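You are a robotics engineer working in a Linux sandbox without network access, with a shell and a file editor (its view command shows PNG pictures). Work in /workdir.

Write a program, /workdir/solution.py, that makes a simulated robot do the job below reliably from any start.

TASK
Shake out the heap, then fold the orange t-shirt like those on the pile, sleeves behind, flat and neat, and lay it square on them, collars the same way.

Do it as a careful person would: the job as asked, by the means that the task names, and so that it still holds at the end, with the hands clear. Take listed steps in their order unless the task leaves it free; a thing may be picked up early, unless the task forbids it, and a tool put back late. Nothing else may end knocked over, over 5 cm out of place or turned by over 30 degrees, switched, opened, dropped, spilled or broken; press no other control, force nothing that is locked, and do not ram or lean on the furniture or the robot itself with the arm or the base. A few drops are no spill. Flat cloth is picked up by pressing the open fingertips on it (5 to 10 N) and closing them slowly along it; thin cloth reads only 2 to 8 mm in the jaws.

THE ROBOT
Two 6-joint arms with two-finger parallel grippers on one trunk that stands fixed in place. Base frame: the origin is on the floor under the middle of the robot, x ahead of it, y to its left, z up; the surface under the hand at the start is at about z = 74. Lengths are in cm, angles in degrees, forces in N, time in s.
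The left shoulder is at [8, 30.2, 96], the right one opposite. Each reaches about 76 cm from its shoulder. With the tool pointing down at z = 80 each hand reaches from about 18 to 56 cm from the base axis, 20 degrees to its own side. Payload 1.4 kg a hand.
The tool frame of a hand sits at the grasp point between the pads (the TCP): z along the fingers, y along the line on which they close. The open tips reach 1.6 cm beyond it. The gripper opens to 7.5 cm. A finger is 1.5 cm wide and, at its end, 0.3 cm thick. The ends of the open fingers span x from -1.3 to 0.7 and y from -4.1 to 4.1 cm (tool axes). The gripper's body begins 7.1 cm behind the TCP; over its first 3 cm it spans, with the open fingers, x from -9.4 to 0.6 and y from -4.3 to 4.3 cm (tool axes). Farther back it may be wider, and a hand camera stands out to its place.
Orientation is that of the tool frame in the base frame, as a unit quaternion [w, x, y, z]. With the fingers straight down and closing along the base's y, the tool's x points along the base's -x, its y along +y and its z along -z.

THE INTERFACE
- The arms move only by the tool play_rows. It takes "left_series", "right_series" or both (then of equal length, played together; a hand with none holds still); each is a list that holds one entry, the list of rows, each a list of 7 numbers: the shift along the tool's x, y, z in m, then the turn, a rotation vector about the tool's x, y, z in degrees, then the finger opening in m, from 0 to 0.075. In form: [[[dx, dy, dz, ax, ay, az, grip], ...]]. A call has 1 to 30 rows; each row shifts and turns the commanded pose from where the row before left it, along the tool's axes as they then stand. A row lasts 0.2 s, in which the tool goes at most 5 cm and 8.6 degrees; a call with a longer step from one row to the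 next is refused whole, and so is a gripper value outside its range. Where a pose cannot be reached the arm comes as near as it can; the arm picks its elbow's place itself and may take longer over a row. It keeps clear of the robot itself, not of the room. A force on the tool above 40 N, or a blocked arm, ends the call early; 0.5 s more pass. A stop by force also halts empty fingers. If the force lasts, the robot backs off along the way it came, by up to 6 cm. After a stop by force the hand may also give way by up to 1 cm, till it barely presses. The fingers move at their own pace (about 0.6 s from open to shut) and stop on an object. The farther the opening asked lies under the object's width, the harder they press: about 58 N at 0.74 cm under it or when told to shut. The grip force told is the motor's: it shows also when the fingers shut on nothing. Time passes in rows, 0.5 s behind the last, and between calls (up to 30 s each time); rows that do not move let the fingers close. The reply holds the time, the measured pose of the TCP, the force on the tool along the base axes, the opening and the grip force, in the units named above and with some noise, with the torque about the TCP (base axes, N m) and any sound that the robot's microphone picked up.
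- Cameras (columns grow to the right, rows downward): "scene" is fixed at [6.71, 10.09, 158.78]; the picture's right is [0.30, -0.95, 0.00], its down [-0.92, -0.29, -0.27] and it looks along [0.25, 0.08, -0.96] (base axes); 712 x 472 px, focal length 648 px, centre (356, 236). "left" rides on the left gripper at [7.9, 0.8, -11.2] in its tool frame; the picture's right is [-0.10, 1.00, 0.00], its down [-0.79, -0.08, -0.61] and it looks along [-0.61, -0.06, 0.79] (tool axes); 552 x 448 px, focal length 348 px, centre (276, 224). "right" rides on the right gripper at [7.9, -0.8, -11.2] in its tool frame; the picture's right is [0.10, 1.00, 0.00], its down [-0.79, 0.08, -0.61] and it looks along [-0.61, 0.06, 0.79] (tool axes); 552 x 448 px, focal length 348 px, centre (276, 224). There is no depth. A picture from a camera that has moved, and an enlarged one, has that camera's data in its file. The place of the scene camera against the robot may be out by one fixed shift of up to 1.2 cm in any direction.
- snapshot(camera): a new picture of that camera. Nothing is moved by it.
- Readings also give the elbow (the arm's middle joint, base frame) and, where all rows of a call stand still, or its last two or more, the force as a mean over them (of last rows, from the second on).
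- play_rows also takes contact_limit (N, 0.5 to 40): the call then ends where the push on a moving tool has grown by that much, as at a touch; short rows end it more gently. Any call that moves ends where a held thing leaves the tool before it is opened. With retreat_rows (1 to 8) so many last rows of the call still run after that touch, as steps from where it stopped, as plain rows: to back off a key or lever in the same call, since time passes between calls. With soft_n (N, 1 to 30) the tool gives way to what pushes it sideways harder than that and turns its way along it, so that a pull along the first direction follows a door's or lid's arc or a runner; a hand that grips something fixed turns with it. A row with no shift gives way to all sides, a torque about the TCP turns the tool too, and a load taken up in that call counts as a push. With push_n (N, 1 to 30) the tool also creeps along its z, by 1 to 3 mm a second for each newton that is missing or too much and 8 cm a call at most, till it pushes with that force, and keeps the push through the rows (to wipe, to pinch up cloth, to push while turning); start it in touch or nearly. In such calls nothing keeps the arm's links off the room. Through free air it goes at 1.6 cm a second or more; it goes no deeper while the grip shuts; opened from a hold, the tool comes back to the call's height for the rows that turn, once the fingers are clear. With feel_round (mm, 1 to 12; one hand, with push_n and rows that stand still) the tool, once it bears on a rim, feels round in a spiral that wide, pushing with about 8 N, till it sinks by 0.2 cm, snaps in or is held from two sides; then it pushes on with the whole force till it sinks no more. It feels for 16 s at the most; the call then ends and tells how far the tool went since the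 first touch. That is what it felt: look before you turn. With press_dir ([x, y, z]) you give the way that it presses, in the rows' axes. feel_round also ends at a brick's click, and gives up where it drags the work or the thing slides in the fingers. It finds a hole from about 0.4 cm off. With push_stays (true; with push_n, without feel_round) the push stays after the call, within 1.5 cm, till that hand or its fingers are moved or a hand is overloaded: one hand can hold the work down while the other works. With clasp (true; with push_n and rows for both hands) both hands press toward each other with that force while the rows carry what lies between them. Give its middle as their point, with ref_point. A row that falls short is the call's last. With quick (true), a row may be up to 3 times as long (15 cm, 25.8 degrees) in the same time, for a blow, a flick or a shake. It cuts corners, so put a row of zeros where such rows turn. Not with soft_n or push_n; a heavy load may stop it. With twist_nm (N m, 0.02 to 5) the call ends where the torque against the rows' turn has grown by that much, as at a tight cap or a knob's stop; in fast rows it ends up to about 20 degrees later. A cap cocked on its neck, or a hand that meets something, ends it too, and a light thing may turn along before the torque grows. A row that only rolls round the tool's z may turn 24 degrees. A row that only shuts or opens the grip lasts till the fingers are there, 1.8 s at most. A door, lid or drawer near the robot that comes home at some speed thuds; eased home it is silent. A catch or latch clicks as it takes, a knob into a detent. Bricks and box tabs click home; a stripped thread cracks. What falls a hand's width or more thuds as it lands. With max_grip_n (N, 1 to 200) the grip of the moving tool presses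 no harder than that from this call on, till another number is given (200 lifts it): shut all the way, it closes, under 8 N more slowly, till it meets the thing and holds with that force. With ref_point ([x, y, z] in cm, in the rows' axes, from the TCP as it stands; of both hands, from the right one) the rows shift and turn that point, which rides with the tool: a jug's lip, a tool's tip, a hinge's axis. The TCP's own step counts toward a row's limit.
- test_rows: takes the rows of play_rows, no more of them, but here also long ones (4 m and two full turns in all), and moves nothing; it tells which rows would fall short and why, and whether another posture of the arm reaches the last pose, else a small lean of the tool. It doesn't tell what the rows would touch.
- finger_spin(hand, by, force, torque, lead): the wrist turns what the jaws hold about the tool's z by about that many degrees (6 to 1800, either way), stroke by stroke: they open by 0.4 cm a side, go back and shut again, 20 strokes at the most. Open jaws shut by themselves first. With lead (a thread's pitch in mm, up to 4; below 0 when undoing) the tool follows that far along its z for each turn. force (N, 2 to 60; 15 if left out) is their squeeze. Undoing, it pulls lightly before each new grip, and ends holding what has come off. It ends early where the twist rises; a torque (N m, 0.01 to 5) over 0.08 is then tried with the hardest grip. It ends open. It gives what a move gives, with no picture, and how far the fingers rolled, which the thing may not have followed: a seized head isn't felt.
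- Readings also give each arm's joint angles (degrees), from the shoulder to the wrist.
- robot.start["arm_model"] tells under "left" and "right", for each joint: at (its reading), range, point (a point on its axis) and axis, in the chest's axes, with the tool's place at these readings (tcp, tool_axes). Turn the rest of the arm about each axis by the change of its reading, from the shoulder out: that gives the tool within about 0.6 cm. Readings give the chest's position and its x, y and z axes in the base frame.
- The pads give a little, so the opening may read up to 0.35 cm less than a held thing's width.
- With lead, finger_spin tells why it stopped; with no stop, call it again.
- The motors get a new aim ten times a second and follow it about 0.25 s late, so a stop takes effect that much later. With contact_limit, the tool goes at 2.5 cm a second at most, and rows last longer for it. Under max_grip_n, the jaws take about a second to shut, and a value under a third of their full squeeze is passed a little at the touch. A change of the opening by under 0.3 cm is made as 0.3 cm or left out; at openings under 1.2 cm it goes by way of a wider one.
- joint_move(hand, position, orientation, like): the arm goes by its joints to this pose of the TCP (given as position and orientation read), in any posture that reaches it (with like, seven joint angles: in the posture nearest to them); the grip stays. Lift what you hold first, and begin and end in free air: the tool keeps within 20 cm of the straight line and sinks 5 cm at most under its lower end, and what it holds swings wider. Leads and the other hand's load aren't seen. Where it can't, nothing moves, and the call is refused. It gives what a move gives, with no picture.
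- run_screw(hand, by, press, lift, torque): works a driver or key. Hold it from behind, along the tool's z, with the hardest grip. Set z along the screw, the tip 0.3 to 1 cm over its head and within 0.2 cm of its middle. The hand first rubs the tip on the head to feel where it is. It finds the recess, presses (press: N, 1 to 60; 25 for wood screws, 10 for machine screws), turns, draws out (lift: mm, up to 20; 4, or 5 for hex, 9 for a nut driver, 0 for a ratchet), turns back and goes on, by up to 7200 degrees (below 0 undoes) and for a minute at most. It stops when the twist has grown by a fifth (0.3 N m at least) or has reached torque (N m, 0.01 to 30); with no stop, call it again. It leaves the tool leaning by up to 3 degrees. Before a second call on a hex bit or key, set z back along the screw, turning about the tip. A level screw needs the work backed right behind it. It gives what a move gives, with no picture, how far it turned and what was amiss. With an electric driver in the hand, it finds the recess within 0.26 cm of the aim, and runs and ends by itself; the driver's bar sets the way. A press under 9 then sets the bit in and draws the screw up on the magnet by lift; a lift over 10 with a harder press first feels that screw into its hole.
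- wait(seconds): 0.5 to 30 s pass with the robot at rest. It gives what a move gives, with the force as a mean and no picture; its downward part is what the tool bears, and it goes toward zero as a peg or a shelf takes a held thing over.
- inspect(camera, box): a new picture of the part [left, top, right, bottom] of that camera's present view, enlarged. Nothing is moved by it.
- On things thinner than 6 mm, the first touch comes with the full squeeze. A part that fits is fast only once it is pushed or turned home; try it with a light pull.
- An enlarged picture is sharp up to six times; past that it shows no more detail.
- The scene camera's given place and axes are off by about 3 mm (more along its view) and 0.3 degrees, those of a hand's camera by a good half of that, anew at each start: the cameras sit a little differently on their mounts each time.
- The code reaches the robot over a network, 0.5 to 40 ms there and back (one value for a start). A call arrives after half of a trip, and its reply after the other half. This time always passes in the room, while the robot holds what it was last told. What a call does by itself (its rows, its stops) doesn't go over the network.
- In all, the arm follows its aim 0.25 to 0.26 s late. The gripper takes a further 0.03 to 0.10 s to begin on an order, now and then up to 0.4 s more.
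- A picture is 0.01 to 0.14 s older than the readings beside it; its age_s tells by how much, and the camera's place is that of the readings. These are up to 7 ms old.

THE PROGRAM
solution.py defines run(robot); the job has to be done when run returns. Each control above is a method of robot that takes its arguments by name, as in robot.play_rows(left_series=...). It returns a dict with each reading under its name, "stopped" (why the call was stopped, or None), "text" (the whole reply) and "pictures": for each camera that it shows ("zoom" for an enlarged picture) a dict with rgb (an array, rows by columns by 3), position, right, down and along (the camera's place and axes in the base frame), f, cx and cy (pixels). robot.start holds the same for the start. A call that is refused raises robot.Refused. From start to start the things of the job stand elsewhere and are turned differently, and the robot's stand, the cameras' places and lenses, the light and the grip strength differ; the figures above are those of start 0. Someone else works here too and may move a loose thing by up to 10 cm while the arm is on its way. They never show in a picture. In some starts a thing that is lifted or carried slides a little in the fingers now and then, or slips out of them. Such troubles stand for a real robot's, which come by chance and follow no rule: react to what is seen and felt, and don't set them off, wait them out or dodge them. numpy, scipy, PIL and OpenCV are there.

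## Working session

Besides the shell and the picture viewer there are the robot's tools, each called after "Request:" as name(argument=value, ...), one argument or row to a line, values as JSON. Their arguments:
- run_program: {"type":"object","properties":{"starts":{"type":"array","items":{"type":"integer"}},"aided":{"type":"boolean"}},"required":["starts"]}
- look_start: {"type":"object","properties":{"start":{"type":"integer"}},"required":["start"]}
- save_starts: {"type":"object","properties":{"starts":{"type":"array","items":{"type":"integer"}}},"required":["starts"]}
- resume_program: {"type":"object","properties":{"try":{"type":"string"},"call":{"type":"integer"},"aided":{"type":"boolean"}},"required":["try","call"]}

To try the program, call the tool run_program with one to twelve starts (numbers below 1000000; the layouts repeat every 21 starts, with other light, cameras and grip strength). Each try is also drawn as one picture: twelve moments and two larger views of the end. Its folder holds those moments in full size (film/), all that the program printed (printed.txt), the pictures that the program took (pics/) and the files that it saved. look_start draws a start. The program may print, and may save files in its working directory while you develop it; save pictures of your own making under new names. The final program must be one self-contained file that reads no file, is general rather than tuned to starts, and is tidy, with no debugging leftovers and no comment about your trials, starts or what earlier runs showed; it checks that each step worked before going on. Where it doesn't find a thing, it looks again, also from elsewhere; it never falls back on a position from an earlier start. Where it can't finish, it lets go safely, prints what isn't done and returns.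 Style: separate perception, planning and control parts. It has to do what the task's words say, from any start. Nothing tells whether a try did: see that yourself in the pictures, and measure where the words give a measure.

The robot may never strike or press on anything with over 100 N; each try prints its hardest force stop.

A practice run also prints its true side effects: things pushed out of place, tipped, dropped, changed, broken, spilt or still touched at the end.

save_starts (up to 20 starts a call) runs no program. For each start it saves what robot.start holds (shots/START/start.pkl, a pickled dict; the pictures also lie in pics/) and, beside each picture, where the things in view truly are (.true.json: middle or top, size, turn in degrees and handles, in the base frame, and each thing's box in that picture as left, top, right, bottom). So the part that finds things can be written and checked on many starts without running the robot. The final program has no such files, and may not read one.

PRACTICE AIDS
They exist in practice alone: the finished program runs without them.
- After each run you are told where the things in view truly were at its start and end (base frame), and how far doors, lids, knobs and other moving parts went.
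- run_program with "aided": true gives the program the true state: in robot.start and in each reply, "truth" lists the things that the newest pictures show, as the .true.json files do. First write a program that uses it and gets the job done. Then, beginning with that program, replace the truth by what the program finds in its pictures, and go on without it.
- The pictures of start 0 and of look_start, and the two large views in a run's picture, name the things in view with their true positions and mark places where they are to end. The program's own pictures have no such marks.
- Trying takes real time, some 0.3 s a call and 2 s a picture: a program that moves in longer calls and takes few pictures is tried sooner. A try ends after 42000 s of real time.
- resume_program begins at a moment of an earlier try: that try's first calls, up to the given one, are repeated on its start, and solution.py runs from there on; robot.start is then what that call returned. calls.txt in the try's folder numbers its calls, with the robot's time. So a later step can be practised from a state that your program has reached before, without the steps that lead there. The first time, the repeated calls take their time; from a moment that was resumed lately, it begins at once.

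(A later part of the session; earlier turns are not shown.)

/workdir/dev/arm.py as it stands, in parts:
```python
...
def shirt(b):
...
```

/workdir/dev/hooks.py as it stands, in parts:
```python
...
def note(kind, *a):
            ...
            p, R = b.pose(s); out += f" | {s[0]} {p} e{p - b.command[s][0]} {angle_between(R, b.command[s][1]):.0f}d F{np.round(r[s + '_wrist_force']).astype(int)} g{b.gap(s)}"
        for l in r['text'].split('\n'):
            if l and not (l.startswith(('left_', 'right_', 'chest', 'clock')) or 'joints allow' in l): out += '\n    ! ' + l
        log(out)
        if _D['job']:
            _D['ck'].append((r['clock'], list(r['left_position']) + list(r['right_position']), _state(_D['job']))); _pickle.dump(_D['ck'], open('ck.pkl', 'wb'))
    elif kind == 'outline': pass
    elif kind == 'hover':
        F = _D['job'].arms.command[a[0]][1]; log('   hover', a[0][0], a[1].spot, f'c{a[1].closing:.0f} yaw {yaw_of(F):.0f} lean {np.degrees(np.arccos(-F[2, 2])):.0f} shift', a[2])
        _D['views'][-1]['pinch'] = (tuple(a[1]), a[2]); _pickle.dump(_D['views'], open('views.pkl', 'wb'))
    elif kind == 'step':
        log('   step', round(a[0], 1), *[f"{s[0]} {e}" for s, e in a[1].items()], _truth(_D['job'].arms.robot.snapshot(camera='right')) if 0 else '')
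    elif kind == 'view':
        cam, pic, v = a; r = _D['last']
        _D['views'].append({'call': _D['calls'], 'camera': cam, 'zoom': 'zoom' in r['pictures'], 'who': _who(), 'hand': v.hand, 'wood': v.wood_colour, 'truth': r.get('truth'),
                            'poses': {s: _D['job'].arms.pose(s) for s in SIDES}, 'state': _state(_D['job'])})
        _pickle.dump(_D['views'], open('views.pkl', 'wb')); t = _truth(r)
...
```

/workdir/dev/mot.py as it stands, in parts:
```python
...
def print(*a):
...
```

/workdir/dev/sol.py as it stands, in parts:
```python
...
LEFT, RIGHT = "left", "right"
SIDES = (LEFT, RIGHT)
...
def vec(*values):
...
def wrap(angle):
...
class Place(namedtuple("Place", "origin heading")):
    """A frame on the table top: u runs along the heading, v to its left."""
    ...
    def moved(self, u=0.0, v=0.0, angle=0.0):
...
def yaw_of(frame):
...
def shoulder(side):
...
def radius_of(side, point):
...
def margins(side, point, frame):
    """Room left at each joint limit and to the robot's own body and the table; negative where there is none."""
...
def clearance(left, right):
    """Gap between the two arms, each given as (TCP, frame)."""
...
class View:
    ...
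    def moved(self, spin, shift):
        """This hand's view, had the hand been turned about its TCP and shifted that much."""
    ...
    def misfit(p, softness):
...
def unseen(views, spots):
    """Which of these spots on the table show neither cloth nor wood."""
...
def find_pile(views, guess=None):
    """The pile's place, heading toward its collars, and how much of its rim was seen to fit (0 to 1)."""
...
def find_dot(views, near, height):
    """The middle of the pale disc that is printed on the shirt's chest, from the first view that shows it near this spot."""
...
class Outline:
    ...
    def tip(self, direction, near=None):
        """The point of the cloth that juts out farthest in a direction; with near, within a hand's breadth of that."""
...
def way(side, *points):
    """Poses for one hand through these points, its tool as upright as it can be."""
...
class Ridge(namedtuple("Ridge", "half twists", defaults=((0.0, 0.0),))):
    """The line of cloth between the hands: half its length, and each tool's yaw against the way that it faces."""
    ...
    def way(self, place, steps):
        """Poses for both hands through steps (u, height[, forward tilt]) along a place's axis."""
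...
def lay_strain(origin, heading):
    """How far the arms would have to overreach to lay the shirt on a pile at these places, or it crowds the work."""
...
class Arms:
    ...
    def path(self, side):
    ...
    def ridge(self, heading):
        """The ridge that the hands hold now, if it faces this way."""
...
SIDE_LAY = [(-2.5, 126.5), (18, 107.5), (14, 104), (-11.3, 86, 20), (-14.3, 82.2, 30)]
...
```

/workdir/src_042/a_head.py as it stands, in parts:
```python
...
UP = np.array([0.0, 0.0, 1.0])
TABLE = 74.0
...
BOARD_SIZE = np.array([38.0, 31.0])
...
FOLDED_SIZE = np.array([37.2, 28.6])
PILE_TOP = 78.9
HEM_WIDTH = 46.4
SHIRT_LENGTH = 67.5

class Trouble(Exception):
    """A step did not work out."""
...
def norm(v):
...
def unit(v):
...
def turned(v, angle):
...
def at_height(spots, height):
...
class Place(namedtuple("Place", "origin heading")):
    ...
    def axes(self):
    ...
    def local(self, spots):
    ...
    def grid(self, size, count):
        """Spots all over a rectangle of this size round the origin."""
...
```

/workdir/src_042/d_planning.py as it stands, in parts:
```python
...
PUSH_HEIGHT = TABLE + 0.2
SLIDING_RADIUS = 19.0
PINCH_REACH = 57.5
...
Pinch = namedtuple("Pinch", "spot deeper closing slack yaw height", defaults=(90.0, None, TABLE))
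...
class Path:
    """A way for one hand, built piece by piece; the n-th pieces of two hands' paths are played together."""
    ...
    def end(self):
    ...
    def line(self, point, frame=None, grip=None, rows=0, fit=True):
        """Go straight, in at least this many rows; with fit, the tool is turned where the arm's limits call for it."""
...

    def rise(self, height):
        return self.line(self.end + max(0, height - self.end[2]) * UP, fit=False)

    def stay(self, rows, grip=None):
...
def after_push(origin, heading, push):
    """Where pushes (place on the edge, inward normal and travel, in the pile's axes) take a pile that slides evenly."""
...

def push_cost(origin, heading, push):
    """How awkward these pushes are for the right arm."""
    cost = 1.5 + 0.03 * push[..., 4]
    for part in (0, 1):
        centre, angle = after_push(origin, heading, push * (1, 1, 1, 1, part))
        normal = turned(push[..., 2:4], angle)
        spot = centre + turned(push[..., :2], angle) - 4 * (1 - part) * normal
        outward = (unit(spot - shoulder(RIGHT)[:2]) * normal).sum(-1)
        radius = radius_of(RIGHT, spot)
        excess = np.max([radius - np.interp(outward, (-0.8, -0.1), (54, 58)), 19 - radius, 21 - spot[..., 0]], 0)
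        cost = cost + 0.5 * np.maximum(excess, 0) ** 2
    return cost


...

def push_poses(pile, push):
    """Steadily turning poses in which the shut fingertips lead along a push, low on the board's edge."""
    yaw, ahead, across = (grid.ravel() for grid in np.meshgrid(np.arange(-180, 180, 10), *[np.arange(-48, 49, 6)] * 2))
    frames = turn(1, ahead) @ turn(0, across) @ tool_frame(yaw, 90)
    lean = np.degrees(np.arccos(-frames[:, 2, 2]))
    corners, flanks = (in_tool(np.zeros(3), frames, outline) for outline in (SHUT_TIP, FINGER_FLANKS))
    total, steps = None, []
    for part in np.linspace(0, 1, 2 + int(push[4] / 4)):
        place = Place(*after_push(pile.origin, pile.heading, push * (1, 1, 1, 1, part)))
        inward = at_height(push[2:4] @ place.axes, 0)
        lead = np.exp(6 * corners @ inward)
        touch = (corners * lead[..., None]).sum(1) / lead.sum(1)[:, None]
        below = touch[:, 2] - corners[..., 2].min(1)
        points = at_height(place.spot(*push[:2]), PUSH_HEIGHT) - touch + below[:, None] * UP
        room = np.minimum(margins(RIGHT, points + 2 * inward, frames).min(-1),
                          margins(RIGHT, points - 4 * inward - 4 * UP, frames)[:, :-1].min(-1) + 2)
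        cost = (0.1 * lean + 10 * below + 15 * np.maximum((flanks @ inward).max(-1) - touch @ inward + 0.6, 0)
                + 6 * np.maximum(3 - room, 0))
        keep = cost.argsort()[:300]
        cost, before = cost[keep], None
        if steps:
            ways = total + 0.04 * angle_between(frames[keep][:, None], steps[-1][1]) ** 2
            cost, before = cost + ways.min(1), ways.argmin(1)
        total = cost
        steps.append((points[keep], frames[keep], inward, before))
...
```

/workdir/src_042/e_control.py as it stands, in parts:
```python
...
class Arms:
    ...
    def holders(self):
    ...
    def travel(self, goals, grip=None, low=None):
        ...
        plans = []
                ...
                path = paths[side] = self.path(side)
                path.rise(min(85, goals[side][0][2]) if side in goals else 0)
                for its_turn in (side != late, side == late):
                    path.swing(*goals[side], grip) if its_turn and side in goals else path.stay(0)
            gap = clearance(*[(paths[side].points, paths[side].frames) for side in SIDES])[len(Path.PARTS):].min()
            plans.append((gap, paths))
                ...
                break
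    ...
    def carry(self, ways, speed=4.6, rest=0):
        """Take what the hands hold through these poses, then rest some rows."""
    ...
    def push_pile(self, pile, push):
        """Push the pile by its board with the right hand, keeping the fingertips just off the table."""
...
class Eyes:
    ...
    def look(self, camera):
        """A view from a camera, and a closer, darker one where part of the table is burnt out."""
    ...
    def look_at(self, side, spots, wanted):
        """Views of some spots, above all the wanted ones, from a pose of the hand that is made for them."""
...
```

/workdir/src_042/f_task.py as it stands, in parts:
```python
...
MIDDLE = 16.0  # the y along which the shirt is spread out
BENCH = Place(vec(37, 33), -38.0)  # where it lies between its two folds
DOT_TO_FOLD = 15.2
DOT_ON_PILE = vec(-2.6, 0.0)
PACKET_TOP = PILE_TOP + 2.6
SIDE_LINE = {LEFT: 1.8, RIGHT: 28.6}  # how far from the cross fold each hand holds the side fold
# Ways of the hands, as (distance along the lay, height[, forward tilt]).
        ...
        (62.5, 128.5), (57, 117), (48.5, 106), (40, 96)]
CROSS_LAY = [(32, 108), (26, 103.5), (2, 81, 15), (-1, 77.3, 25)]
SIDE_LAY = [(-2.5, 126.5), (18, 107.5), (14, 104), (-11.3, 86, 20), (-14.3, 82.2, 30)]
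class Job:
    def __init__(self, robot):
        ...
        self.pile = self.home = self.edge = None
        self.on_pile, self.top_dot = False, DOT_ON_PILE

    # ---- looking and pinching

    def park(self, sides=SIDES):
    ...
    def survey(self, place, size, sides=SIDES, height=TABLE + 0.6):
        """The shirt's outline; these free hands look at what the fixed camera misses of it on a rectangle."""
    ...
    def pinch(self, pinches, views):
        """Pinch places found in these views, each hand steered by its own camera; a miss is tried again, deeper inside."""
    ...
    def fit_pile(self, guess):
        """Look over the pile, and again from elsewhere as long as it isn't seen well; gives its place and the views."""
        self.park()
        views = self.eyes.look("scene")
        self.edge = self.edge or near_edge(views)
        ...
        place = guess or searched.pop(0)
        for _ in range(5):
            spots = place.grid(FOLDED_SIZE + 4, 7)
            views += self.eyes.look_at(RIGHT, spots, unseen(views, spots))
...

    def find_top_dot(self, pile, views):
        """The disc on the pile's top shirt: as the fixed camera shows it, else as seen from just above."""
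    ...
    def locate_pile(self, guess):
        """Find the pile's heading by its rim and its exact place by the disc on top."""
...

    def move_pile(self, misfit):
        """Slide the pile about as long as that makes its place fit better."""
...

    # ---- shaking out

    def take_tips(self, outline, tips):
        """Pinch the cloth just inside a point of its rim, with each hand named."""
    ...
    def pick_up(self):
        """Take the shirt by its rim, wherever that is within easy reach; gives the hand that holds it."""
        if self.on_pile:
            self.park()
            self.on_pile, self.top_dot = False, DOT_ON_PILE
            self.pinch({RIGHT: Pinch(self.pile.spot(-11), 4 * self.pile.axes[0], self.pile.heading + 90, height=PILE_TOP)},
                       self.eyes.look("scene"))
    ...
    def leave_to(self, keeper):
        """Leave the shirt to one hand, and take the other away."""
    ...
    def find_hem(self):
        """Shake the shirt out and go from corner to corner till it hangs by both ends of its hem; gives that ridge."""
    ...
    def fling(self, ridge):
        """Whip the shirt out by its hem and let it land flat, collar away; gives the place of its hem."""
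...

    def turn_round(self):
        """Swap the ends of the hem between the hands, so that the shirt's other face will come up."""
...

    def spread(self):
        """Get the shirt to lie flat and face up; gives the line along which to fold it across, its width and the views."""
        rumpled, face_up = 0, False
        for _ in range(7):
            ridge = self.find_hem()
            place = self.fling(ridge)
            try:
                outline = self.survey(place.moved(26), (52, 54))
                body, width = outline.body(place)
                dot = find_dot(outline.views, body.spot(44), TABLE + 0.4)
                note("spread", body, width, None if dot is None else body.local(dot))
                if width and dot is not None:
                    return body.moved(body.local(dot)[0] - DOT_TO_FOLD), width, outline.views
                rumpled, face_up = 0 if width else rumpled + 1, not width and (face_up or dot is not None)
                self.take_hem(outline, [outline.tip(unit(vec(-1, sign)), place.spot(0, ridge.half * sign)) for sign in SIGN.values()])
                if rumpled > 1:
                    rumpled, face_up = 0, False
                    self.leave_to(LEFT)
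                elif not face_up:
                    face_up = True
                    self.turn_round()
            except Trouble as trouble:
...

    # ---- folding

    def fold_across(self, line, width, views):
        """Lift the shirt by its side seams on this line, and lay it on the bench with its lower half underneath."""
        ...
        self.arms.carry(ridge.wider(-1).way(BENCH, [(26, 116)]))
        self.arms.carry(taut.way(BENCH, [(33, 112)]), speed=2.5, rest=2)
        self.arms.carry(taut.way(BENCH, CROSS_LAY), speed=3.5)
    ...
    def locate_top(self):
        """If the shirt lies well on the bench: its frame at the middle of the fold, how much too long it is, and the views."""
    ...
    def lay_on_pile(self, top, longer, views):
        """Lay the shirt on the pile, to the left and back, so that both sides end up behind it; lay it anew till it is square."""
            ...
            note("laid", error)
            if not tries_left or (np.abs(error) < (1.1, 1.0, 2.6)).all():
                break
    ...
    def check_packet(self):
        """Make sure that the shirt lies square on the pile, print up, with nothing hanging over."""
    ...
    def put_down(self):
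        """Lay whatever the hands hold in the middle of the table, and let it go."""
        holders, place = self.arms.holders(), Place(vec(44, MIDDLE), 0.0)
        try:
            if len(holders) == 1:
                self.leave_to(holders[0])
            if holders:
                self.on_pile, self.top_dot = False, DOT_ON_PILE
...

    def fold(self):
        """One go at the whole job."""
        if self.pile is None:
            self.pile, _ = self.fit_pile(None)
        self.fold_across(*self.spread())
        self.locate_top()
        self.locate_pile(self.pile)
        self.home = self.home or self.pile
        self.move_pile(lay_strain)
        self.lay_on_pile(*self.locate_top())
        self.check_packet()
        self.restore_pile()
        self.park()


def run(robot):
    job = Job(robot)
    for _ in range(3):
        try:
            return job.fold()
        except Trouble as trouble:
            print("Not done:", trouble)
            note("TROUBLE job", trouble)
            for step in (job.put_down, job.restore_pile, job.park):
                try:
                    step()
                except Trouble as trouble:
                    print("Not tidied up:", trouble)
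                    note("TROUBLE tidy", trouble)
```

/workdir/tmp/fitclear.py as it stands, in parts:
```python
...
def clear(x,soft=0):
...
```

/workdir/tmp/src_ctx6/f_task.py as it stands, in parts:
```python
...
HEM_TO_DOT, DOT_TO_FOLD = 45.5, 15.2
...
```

View /workdir/tmp/m.png

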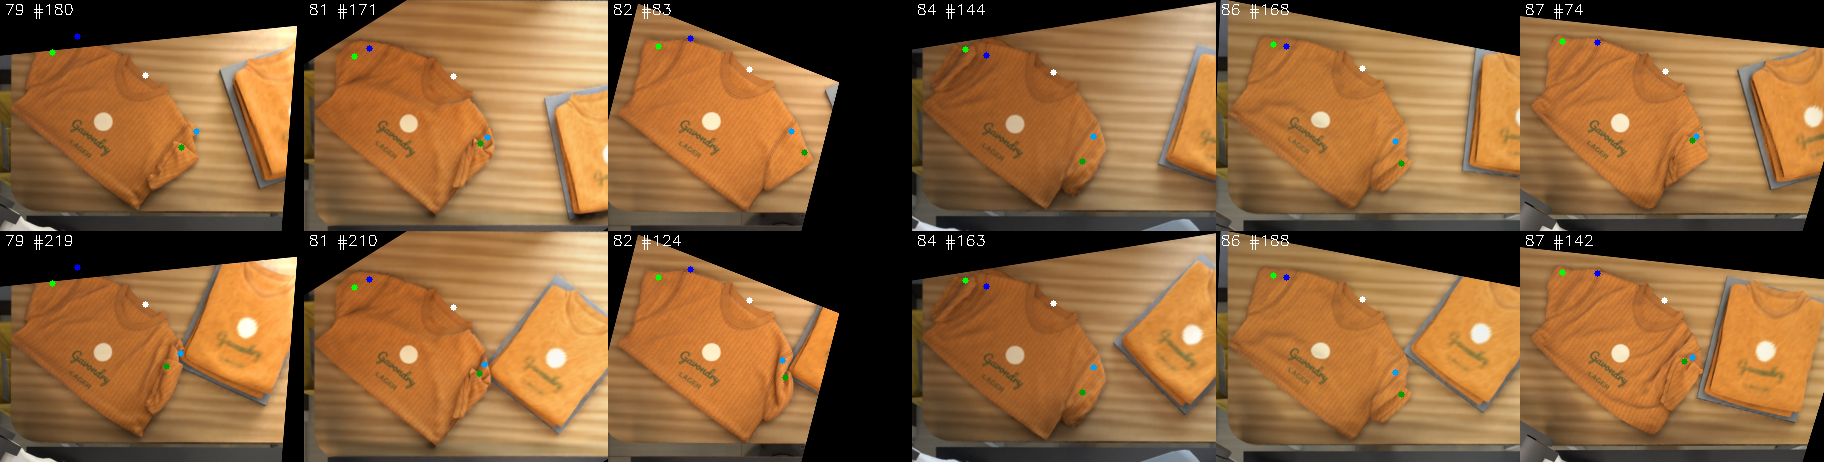

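```bash
cd /workdir; ls runs | cut -d_ -f1 | uniq -c | tr '\n' ' '; ls dev
```

```text
      1 002       1 004       1 005       3 006      12 007       1 008       3 009       1 010       1 011       1 012       1 013       1 014       1 015       1 016       1 017       1 018       5 019       1 020       1 021       1 022       1 023       1 024       1 025       1 026       1 027       1 028       1 029      12 030      12 031       8 032       8 033       8 034       8 035       8 036       8 037      12 038       1 039       1 040      12 041      12 042 __pycache__
arm.py
brief.py
chain.py
ctl.py
dry.sh
e10.py
e7.py
e9.py
flingopt.py
hooks.py
kin.py
labels.py
mock.py
mont.py
mot.py
off.py
score.py
sheet.py
sol.py
t_a.py
t_all.py
t_k.py
t_pile.py
top.py
top2.py
```

```bash
cd /workdir; cat > tmp/laymap.py <<'E'
import sys; sys.path.insert(0,'/workdir/dev')
from off import *
from multiprocessing import Pool
def test(a):
    x,y,h=a; pile=Place(vec(x,y),h); aim=pile.moved(15.2-18.6); ridge=Ridge(14.8,(-105.,-70.)); place=aim.moved(angle=90)
    W=ridge.way(place,[(-3,128)]+SIDE_LAY); out=[]
    gap=min(clearance(W[LEFT][k],W[RIGHT][k]) for k in range(6))
    m=min(margins(s,*W[s][k]).min() for s in SIDES for k in range(6))
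    lean=[np.degrees(np.arccos(-W[s][-1][1][2,2])) for s in SIDES]
    tw=[wrap(yaw_of(W[s][-1][1])-place.heading-t) for s,t in zip(SIDES,ridge.twists)]
    return gap,m,*lean,*tw,lay_strain(pile.origin,pile.heading)
if __name__=='__main__':
    H=(-50,-40,-30,-20,-10); X=(44,48,52,56); Y=(-18,-21,-24,-27,-30,-33)
    R=np.array(Pool(2).map(test,[(x,y,h) for h in H for x in X for y in Y])).reshape(len(H),len(X),len(Y),-1)
    print('gap/margin/leanL,leanR/strain for y',Y)
    for i,h in enumerate(H):
        for j,x in enumerate(X): print(h,x,' | '.join('%4.1f %3.0f %2.0f,%2.0f s%2.0f'%(*r[:4],min(r[-1],99)) for r in R[i,j]))
E
time python3 tmp/laymap.py; grep -h "WARN" runs/042_start{79,81,82,84,86,87}/log.txt | cut -c1-90 | sort | uniq -c | sort -rn | head -20
```

```text
gap/margin/leanL,leanR/strain for y (-18, -21, -24, -27, -30, -33)
-50 44  3.9   2 21,30 s 4 |  5.3   2 13,30 s 1 |  4.7   2 17,30 s 1 |  4.6   2 17,30 s 1 |  4.5   2 26,30 s 1 |  3.4  -3 33,30 s 2
-50 48  6.4   2 17,30 s 7 |  4.3   2 22,30 s 2 |  3.9   2 26,30 s 1 |  3.5   2 24,30 s 0 |  3.6   2 32,30 s 0 |  4.2  -1 33,30 s 1
-50 52  5.3   2 34,30 s15 |  7.2   2 22,30 s 8 |  4.2   2 31,30 s 4 |  3.8   3 35,30 s 2 |  5.4   2 32,30 s 1 |  3.5  -4 40,30 s 1
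-50 56  7.9   2 29,30 s26 |  6.5   2 34,30 s17 |  6.9   2 26,30 s12 |  4.0   2 35,30 s 9 |  3.5   0 42,30 s 6 |  4.3  -4 49,30 s 6
-40 44  4.0   2  9,30 s 3 |  3.7   2 13,30 s 1 |  5.4   2 19,30 s 1 |  3.5   2 28,30 s 3 |  4.8  -1 31,30 s 6 |  4.3  -6 38,30 s11
-40 48  4.0   2 19,30 s 3 |  5.3   2 17,30 s 0 |  3.6   2 24,30 s 0 |  5.7  -2 28,30 s 1 |  4.9  -6 34,30 s 4 |  6.2 -10 46,30 s10
-40 52  3.9   2 28,30 s 7 |  3.7   2 24,30 s 2 |  3.7   2 32,30 s 1 |  3.8  -5 32,30 s 1 |  4.1 -11 37,30 s 4 |  5.2 -16 48,31 s11
-40 56  3.9   3 26,30 s14 |  4.0   3 33,30 s 8 |  3.9   0 32,30 s 4 |  3.7  -5 40,31 s 3 |  3.5 -13 48,36 s 6 |  4.2 -19 50,41 s13
-30 44  3.7   2 17,30 s 3 |  3.4   3 19,30 s 3 |  4.0   2 34,30 s 6 |  3.5   2 38,30 s12 |  3.4  -1 38,30 s22 |  3.4  -6 46,30 s36
-30 48  4.0   2 19,30 s 2 |  4.4   2 28,30 s 2 |  4.2   3 31,30 s 5 |  4.8  -0 43,30 s11 |  3.5  -5 42,31 s22 |  4.7 -10 61,31 s35
-30 52  3.9   2 24,30 s 2 |  4.6   2 28,30 s 1 |  4.4  -1 35,31 s 5 |  4.4  -5 40,31 s13 |  3.7  -9 46,36 s23 |  4.8 -14 57,34 s37
-30 56  3.9   1 32,31 s 5 |  4.4  -2 33,31 s 4 |  4.2  -6 41,41 s 8 |  5.3 -10 44,34 s16 |  4.0 -15 53,34 s27 |  6.5 -19 57,38 s41
-20 44  3.8   3 26,30 s 6 |  3.9   3 31,30 s12 |  3.5   2 38,30 s23 |  3.6   0 43,30 s37 |  4.4  -5 52,31 s54 |  3.3 -11 57,31 s75
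-20 48  3.8   2 29,30 s 6 |  3.8   2 34,31 s13 |  3.8   2 43,31 s24 |  3.9  -3 42,31 s38 |  3.6  -8 57,34 s56 |  3.5 -14 58,34 s77
-20 52  3.9   2 31,31 s 8 |  5.4   2 34,34 s15 |  5.1  -2 42,34 s27 |  4.8  -6 50,34 s41 |  5.7 -12 58,38 s59 |  4.1 -17 65,38 s81
-20 56  3.5   2 35,38 s10 |  4.9  -2 40,43 s19 |  3.7  -6 46,38 s31 |  4.2 -11 54,38 s47 |  6.0 -16 62,43 s65 |  6.7 -21 70,46 s87
-10 44  3.7   2 31,31 s19 |  3.4   2 41,31 s32 |  3.5  -1 46,31 s48 |  3.5  -6 52,31 s67 |  3.8 -12 57,34 s90 |  3.6 -18 63,34 s99
-10 48  3.6   2 36,31 s21 |  3.7   2 43,34 s34 |  3.8  -3 55,34 s50 |  4.6  -9 60,34 s70 |  5.1 -14 61,22 s93 |  4.1 -20 63,38 s99
-10 52  3.6   2 38,34 s25 |  4.4  -1 46,38 s38 |  4.0  -6 50,38 s55 |  3.5 -11 58,38 s75 |  4.1 -17 61,28 s98 |  4.4 -23 67,43 s99
-10 56  4.7  -0 42,42 s29 |  4.1  -5 51,46 s44 |  4.9 -10 57,46 s61 |  3.9 -15 64,46 s82 |  4.7 -21 70,35 s99 |  5.2 -27 70,48 s99
real	0m11.928s
user	0m20.448s
sys	0m2.352s
```

```bash
cd /workdir
python3 - <<'E'
def sub(p,a,b,n=1):
    s=open(p).read(); assert s.count(a)>=1,(p,a); open(p,'w').write(s.replace(a,b) if n==0 else s.replace(a,b,n))
def between(p,a,b,new):
    s=open(p).read(); i=s.index(a); j=s.index(b,i) if b else len(s); open(p,'w').write(s[:i]+new+s[j:])
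P='src/d_planning.py'
sub(P,"SLIDING_RADIUS = 19.0","SLIDING_RADIUS = 20.0")
between(P,"def push_cost(","def push_poses(",'''def push_cost(origin, heading, push, both_ways):
    """How awkward these pushes are for the right arm; with both_ways, also those on the opposite edge that undo them."""
    cost = 1.5 + 0.03 * push[..., 4]
    for part in (0, 1):
        centre, angle = after_push(origin, heading, push * (1, 1, 1, 1, part))
        for back in range(1 + both_ways):
            normal = turned(push[..., 2:4], angle) * (1 - 2 * back)
            spot = centre + turned(push[..., :2] + back * BOARD_SIZE * push[..., 2:4], angle) - 4 * (part == back) * normal
            outward = (unit(spot - shoulder(RIGHT)[:2]) * normal).sum(-1)
            radius = radius_of(RIGHT, spot)
            excess = np.max([radius - np.interp(outward, (-0.8, -0.1), (54, 58)), 19 - radius, 21 - spot[..., 0]], 0)
            cost = cost + 0.5 * np.maximum(excess, 0) ** 2
    return cost


def lay_strain(origin, heading, bench):
    """How far the arms would have to overreach to lay the shirt on a pile at these places, or it would shove the shirt."""
    def spot(u, v):
        return origin + turned(vec(u, v), heading)

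    near_right = spot(-17, -14.3)
    shove = np.max([np.min(((33, 27) + bench.local(spot(u, BOARD_SIZE[1] / 2)) * (-1, 1)), -1) for u in (-19, -13, -7)], 0)
    excess = np.stack([radius_of(LEFT, near_right) - np.interp(heading, (-35, -10), (61.5, 59.5)), 24 - near_right[..., 0],
                       radius_of(RIGHT, spot(10, 15)) - 70, radius_of(RIGHT, spot(-17, 18)) - 53, shove])
    return (np.maximum(excess, 0) ** 2).sum(0) / 3


def plan_push(pile, misfit, both_ways):
    """The first of up to three pushes that lower the misfit of the pile's place most cheaply; None if none pays."""
    pushes = np.array([[*((BOARD_SIZE / 2 - 4) * part * np.abs(normal[::-1]) - BOARD_SIZE / 2 * normal), *normal, travel]
                       for normal in np.array([(1, 0), (-1, 0), (0, 1), (0, -1)]) for part in np.linspace(-1, 1, 9)
                       for travel in (3.5, *range(5, 36, 2))])
    origin, heading, spent, first = pile.origin[None], vec(pile.heading), vec(0), None
    least, best = misfit(origin, heading)[0], None
    for _ in range(3):
        spent = (spent[:, None] + push_cost(origin[:, None], heading[:, None], pushes, both_ways)).ravel()
        origin, heading = after_push(origin[:, None], heading[:, None], pushes)
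        origin, heading = origin.reshape(-1, 2), heading.ravel()
        first = np.arange(len(pushes)) if first is None else np.repeat(first, len(pushes))
        left_over = misfit(origin, heading)
        if (spent + left_over).min() < least:
            least, best = (spent + left_over).min(), pushes[first[(spent + left_over).argmin()]]
        keep = (spent + 0.5 * np.sqrt(left_over)).argsort()[:150]
        origin, heading, spent, first = origin[keep], heading[keep], spent[keep], first[keep]
    return best


''')
sub(P,"""        room = np.minimum(margins(RIGHT, points + 2 * inward, frames).min(-1),
                          margins(RIGHT, points - 4 * inward - 4 * UP, frames)[:, :-1].min(-1) + 2)
""","""        room = np.min([margins(RIGHT, points + 2 * inward, frames).min(-1),
                       *(margins(RIGHT, points - 4 * inward + lift * UP, frames)[:, :-1].min(-1) + 2 for lift in (-4, 5))], 0)
""")
sub(P,"""    def rise(self, height):
        return self.line(self.end + max(0, height - self.end[2]) * UP, fit=False)
""","""    def rise(self, height, fit=False):
        return self.line(self.end + max(0, height - self.end[2]) * UP, fit=fit)
""")
C='src/e_control.py'
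sub(C,"""                path.rise(min(85, goals[side][0][2]) if side in goals else 0)
""","""                path.rise(TABLE + 3).rise(min(85, goals[side][0][2]) if side in goals else 0, fit=True)
""")
sub(C,"[len(Path.PARTS):].min()","[2 * len(Path.PARTS):].min()")
T='src/f_task.py'
sub(T,"BENCH = Place(vec(37, 33), -38.0)","BENCH = Place(vec(37, 35.5), -38.0)")
sub(T,"DOT_TO_FOLD = 15.2","DOT_TO_FOLD = 14.8")
sub(T,"RIGHT: 28.6}","RIGHT: 25.5}")
sub(T,"CROSS_LAY = [(32, 108), (26, 103.5), (2, 81, 15), (-1, 77.3, 25)]","CROSS_LAY = [(37.5, 108.5), (30, 103.5), (2, 81, 15), (-1, 77.3, 25)]")
sub(T,"taut.way(BENCH, [(33, 112)])","taut.way(BENCH, [(39, 112)])")
between(T,"        for _ in range(5):\n            spots = place.grid","    def find_top_dot",'''        for look in range(6):
            spots = place.grid(FOLDED_SIZE + 4, 7)
            views += self.eyes.look_at(RIGHT, spots, unseen(views, spots))
            pile, quality = find_pile(views, guess)
            note("pile", pile, quality)
            if quality > 0.5 - 0.025 * look:
                return pile, views
            guess, place = None, pile if quality > 0.25 and look % 2 == 0 or not searched else searched.pop(0)
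        raise Trouble("the pile was not found")

''')
between(T,"    def move_pile(","    # ---- shaking out",'''    def move_pile(self, misfit, both_ways=False):
        """Slide the pile about as long as that makes its place fit better; gives the misfit that is left."""
        idle = 0
        for _ in range(5):
            before, push = self.pile, plan_push(self.pile, misfit, both_ways)
            if push is None or idle > 1:
                break
            expected = Place(*after_push(before.origin, before.heading, push))
            note("push", push, expected, misfit(*expected))
            try:
                self.arms.push_pile(before, push)
            except Trouble as trouble:
                note("TROUBLE push", trouble)
                expected = before
            self.locate_pile(expected)
            idle += norm(self.pile.origin - before.origin) < 0.2 * norm(expected.origin - before.origin) + 0.4
        return misfit(*self.pile)

    def restore_pile(self):
        """Slide the pile back to where it stood."""
        if self.pile_moved:
            self.locate_pile(self.pile)
            self.move_pile(lambda origin, heading: (norm(origin - self.home.origin) / 1.3) ** 2
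                           + (wrap(heading - self.home.heading) / 7) ** 2)
            self.pile_moved = norm(self.pile.origin - self.home.origin) > 3.5

    def clear_pile(self):
        """Take a badly laid shirt off the pile."""
        if self.on_pile:
            self.park()
            self.on_pile, self.top_dot = False, DOT_ON_PILE
            self.pinch({LEFT: Pinch(self.pile.spot(-10, 4), 4 * self.pile.axes[0], self.pile.heading + 90, height=PILE_TOP)},
                       self.eyes.look("scene"))
            self.arms.carry(way(LEFT, at_height(self.pile.spot(-10, 8), 125)))
            self.put_down()

''')
between(T,"        if self.on_pile:\n            self.park()\n            self.on_pile, self.top_dot = False, DOT_ON_PILE\n            self.pinch({RIGHT","        self.park()\n        try:","")
sub(T,"self.on_pile, self.top_dot = False, DOT_ON_PILE\n\n    # ---- looking","self.pile_moved, self.on_pile, self.top_dot = False, False, DOT_ON_PILE\n\n    # ---- looking")
between(T,"    def turn_round(","    # ---- folding",'''    def spread(self):
        """Get the shirt to lie flat and face up; gives the line along which to fold it across, its width and the views."""
        for _ in range(6):
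            ridge = self.find_hem()
            try:
                place = self.fling(ridge)
                outline = self.survey(place.moved(26), (52, 54))
                body, width = outline.body(place)
                dot = find_dot(outline.views, body.spot(44), TABLE + 0.4)
                note("spread", body, width, None if dot is None else body.local(dot))
                if width and dot is not None and body.local(dot)[0] > HEM_TO_DOT - 3:
                    return body.moved(body.local(dot)[0] - DOT_TO_FOLD), width, outline.views
                # The left hand ends up with the corner that it starts from, so the right one turns the shirt over.
                sign = -1 if dot is None else 1
                self.take_tips(outline, {LEFT: outline.tip(unit(vec(-1, sign)), place.spot(0, ridge.half * sign))})
            except Trouble as trouble:
                note("TROUBLE spread", trouble)
                self.put_down()
        raise Trouble("the shirt would not lie flat")

''')
sub('src/a_head.py',"SHIRT_LENGTH = 67.5","HEM_TO_DOT = 46.7")
sub(T,"(np.abs(error) < (1.1, 1.0, 2.6)).all()","(np.abs(error) < (1.7, 1.5, 4.0)).all()")
sub(T,"Place(vec(44, MIDDLE), 0.0)\n        try:\n            if len(holders) == 1:\n                self.leave_to(holders[0])\n","Place(vec(44, MIDDLE + 10), 0.0)\n        try:\n            if len(holders) == 1:\n                self.leave_to(holders[0])\n")
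between(T,"    def fold(self):",None,'''    def fold(self):
        """One go at folding the shirt and laying it on the pile."""
        if self.pile is None:
            self.pile, _ = self.fit_pile(None)
        self.put_down()
        self.clear_pile()
        self.restore_pile()
        self.fold_across(*self.spread())
        top, _, _ = self.locate_top()
        self.locate_pile(self.pile)
        self.home, self.pile_moved = self.home or self.pile, True
        if self.move_pile(lambda origin, heading: lay_strain(origin, heading, top), both_ways=True) > 20:
            raise Trouble("the pile could not be brought within reach of both hands")
        self.lay_on_pile(*self.locate_top())
        self.check_packet()

    def tidy_up(self):
        """Leave the pile where it stood and the hands empty and clear."""
        for step in (self.put_down, self.restore_pile, self.restore_pile, self.park):
            try:
                step()
            except Trouble as trouble:
                print("While tidying up:", trouble)
        if self.pile_moved:
            print("Not done: the pile is not back in its place")


def run(robot):
    job = Job(robot)
    for _ in range(4):
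        try:
            job.fold()
            break
        except Trouble as trouble:
            print("This go failed:", trouble)
            note("TROUBLE job", trouble)
    else:
        print("Not done: the shirt does not lie neatly folded on the pile")
    job.tidy_up()
''')
E
grep -n SHIRT_LENGTH src/*.py; sed -i 's/np.arccos(-F\[2, 2\])/np.arccos(min(1, -F[2, 2]))/' dev/hooks.py; python3 build.py
cat > tmp/pushsim.py <<'E'
import sys; sys.path.insert(0,'/workdir/dev')
from off import *
from multiprocessing import Pool
L={0:(47,-39.5,-17),1:(46,-34,11),2:(50,-36,-5),3:(50,-30,17),4:(47.5,-36,-14),5:(46,-32,13),6:(51,-35,-8),7:(41,-32,2),8:(43,-33,5),9:(49,-35,-19),10:(59,-26,20),11:(44,-33.5,-8),13:(43,-32,11),14:(43,-34,9),15:(49,-33,-9),16:(50,-31,20),17:(44,-36,-4),18:(40,-37,13),19:(46,-32,24),20:(48,-35,-10)}
top=BENCH.moved(-2)
def one(k):
    rng=np.random.default_rng(k+int(sys.argv[1])); home=P=Place(vec(*L[k][:2]),L[k][2]-1.8); out=f'{k:2d} {L[k]}'
    for both,mis in ((True,lambda o,h:lay_strain(o,h,top)),(False,lambda o,h:(norm(o-home.origin)/1.3)**2+(wrap(h-home.heading)/7)**2)):
        for n in range(5):
            p=plan_push(P,mis,both)
            if p is None: break
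            out+=' [%.0f,%.0f %.0f]'%(p[0],p[1],p[4]); o,h=after_push(P.origin,P.heading,p); P=Place(o+rng.normal(0,.035*p[4],2),h+rng.normal(0,.08*p[4]))
        out+=f' -> {P.origin} {P.heading:.0f} m{mis(*P):.1f} '+(f'rL{radius_of(LEFT,P.spot(-17,-14.3)):.0f} c{top.local(P.spot(-19,15.5))} |' if both else f'd{norm(P.origin-home.origin):.1f} dh{P.heading-home.heading:.0f}')
    return out
if __name__=='__main__': print('\n'.join(Pool(2).map(one,L)))
E
time python3 tmp/pushsim.py 0
```

```text
 0 (47, -39.5, -17) [4,-16 5] [-15,-16 15] -> [ 52.8 -26.6] -36 m0.9 rL63 c[ 33.2 -24.4] | [-15,16 9] [-4,16 9] -> [ 46.6 -39.6] -20 m0.1 d0.4 dh-1
 1 (46, -34, 11) [0,-16 25] -> [42.3 -8.6] 10 m0.2 rL60 c[  9.1 -35.2] | [0,16 25] -> [ 45.4 -32.4] 11 m1.7 d1.7 dh2
 2 (50, -36, -5) [-15,-16 19] -> [ 54.2 -25. ] -34 m1.1 rL63 c[ 32.7 -23.1] | [-15,16 19] -> [ 48.4 -35.1] -6 m2.1 d1.9 dh1
 3 (50, -30, 17) [4,-16 31] [-8,-16 4] -> [38.8 -2.8] 29 m0.0 rL59 c[  5.3 -40.5] | [4,16 31] [-19,-9 4] -> [ 50.6 -30.2] 14 m0.2 d0.6 dh-1
 4 (47.5, -36, -14) [-15,-16 17] -> [ 52.1 -26.5] -37 m0.3 rL62 c[ 32.8 -24.4] | [-15,16 17] -> [ 47.9 -37.3] -14 m1.1 d1.3 dh2
 5 (46, -32, 13) [0,-16 25] -> [40.4 -8.6] 11 m0.0 rL59 c[  7.7 -36.7] | [0,16 23] -> [ 45.1 -30.3] 11 m2.2 d1.9 dh-0
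 6 (51, -35, -8) [-15,-16 17] -> [ 55.6 -23.9] -37 m2.8 rL62 c[ 33.8 -20.3] | [-15,16 19] -> [ 50.7 -34.3] -8 m0.4 d0.8 dh1
 7 (41, -32, 2) [0,-16 19] -> [ 40.9 -12.8] -0 m0.0 rL60 c[ 10.3 -35. ] | [0,16 19] -> [ 40.3 -32.1] -2 m0.4 d0.7 dh-2
 8 (43, -33, 5) [-15,-16 19] -> [ 43.9 -22. ] -25 m0.8 rL60 c[ 20.9 -30.2] | [4,-16 5] [-11,16 21] -> [ 42.4 -32.9] 5 m0.2 d0.6 dh2
 9 (49, -35, -19) [-15,-16 13] -> [ 52.7 -27.7] -40 m0.4 rL63 c[ 35.  -23.8] | [-15,16 13] -> [ 48.7 -34.2] -23 m0.5 d0.8 dh-2
10 (59, -26, 20) [-8,-16 7] [-15,-16 13] -> [ 57.  -12.1] -7 m13.6 rL63 c[ 22.7 -21.9] | [-15,16 21] -> [ 59.4 -24.6] 23 m1.7 d1.4 dh5
11 (44, -33.5, -8) [-15,-16 15] -> [ 47.3 -23.8] -29 m0.0 rL61 c[ 25.4 -28.1] | [-15,16 15] -> [ 44. -33.] -9 m0.1 d0.5 dh1
13 (43, -32, 11) [0,-16 23] [-15,-16 4] -> [40.5 -9.4] 6 m0.0 rL59 c[  8.  -35.4] | [0,16 23] -> [ 44.4 -32.2] 5 m1.6 d1.5 dh-4
14 (43, -34, 9) [-15,-16 21] -> [ 45.2 -21.5] -24 m0.0 rL60 c[ 21.4 -29.3] | [-15,16 21] -> [ 40.8 -34.9] 7 m3.5 d2.4 dh-1
15 (49, -33, -9) [-4,16 4] [-15,-16 19] -> [ 52.4 -24.9] -34 m1.3 rL62 c[ 31.2 -24.1] | [-15,16 15] -> [ 47.8 -33.1] -14 m1.0 d1.2 dh-3
16 (50, -31, 20) [0,-16 27] -> [41.  -4.8] 20 m0.0 rL59 c[  6.8 -37.3] | [0,16 27] [11,16 4] -> [ 52.3 -30.9] 15 m3.3 d2.3 dh-3
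17 (44, -36, -4) [-15,-16 19] -> [ 48.6 -24.4] -33 m0.2 rL61 c[ 27.7 -26.3] | [-15,16 19] -> [ 43.7 -37. ] -7 m0.6 d1.0 dh-1
18 (40, -37, 13) [-11,-16 13] [4,-16 17] -> [ 38.5 -10.1] 6 m0.3 rL59 c[  6.8 -37.1] | [0,16 27] -> [ 41.  -36.4] 10 m0.9 d1.2 dh-2
19 (46, -32, 24) [-4,-16 25] -> [39.1 -7.9] 10 m0.0 rL58 c[  6.2 -36.7] | [-4,16 25] -> [ 45.5 -30.4] 20 m1.7 d1.6 dh-2
20 (48, -35, -10) [-15,-16 17] -> [ 52.1 -24.4] -33 m2.1 rL62 c[ 30.5 -24. ] | [-15,16 17] -> [ 48.3 -34.2] -11 m0.5 d0.9 dh1
real	0m13.360s
user	0m23.391s
sys	0m0.929s
```

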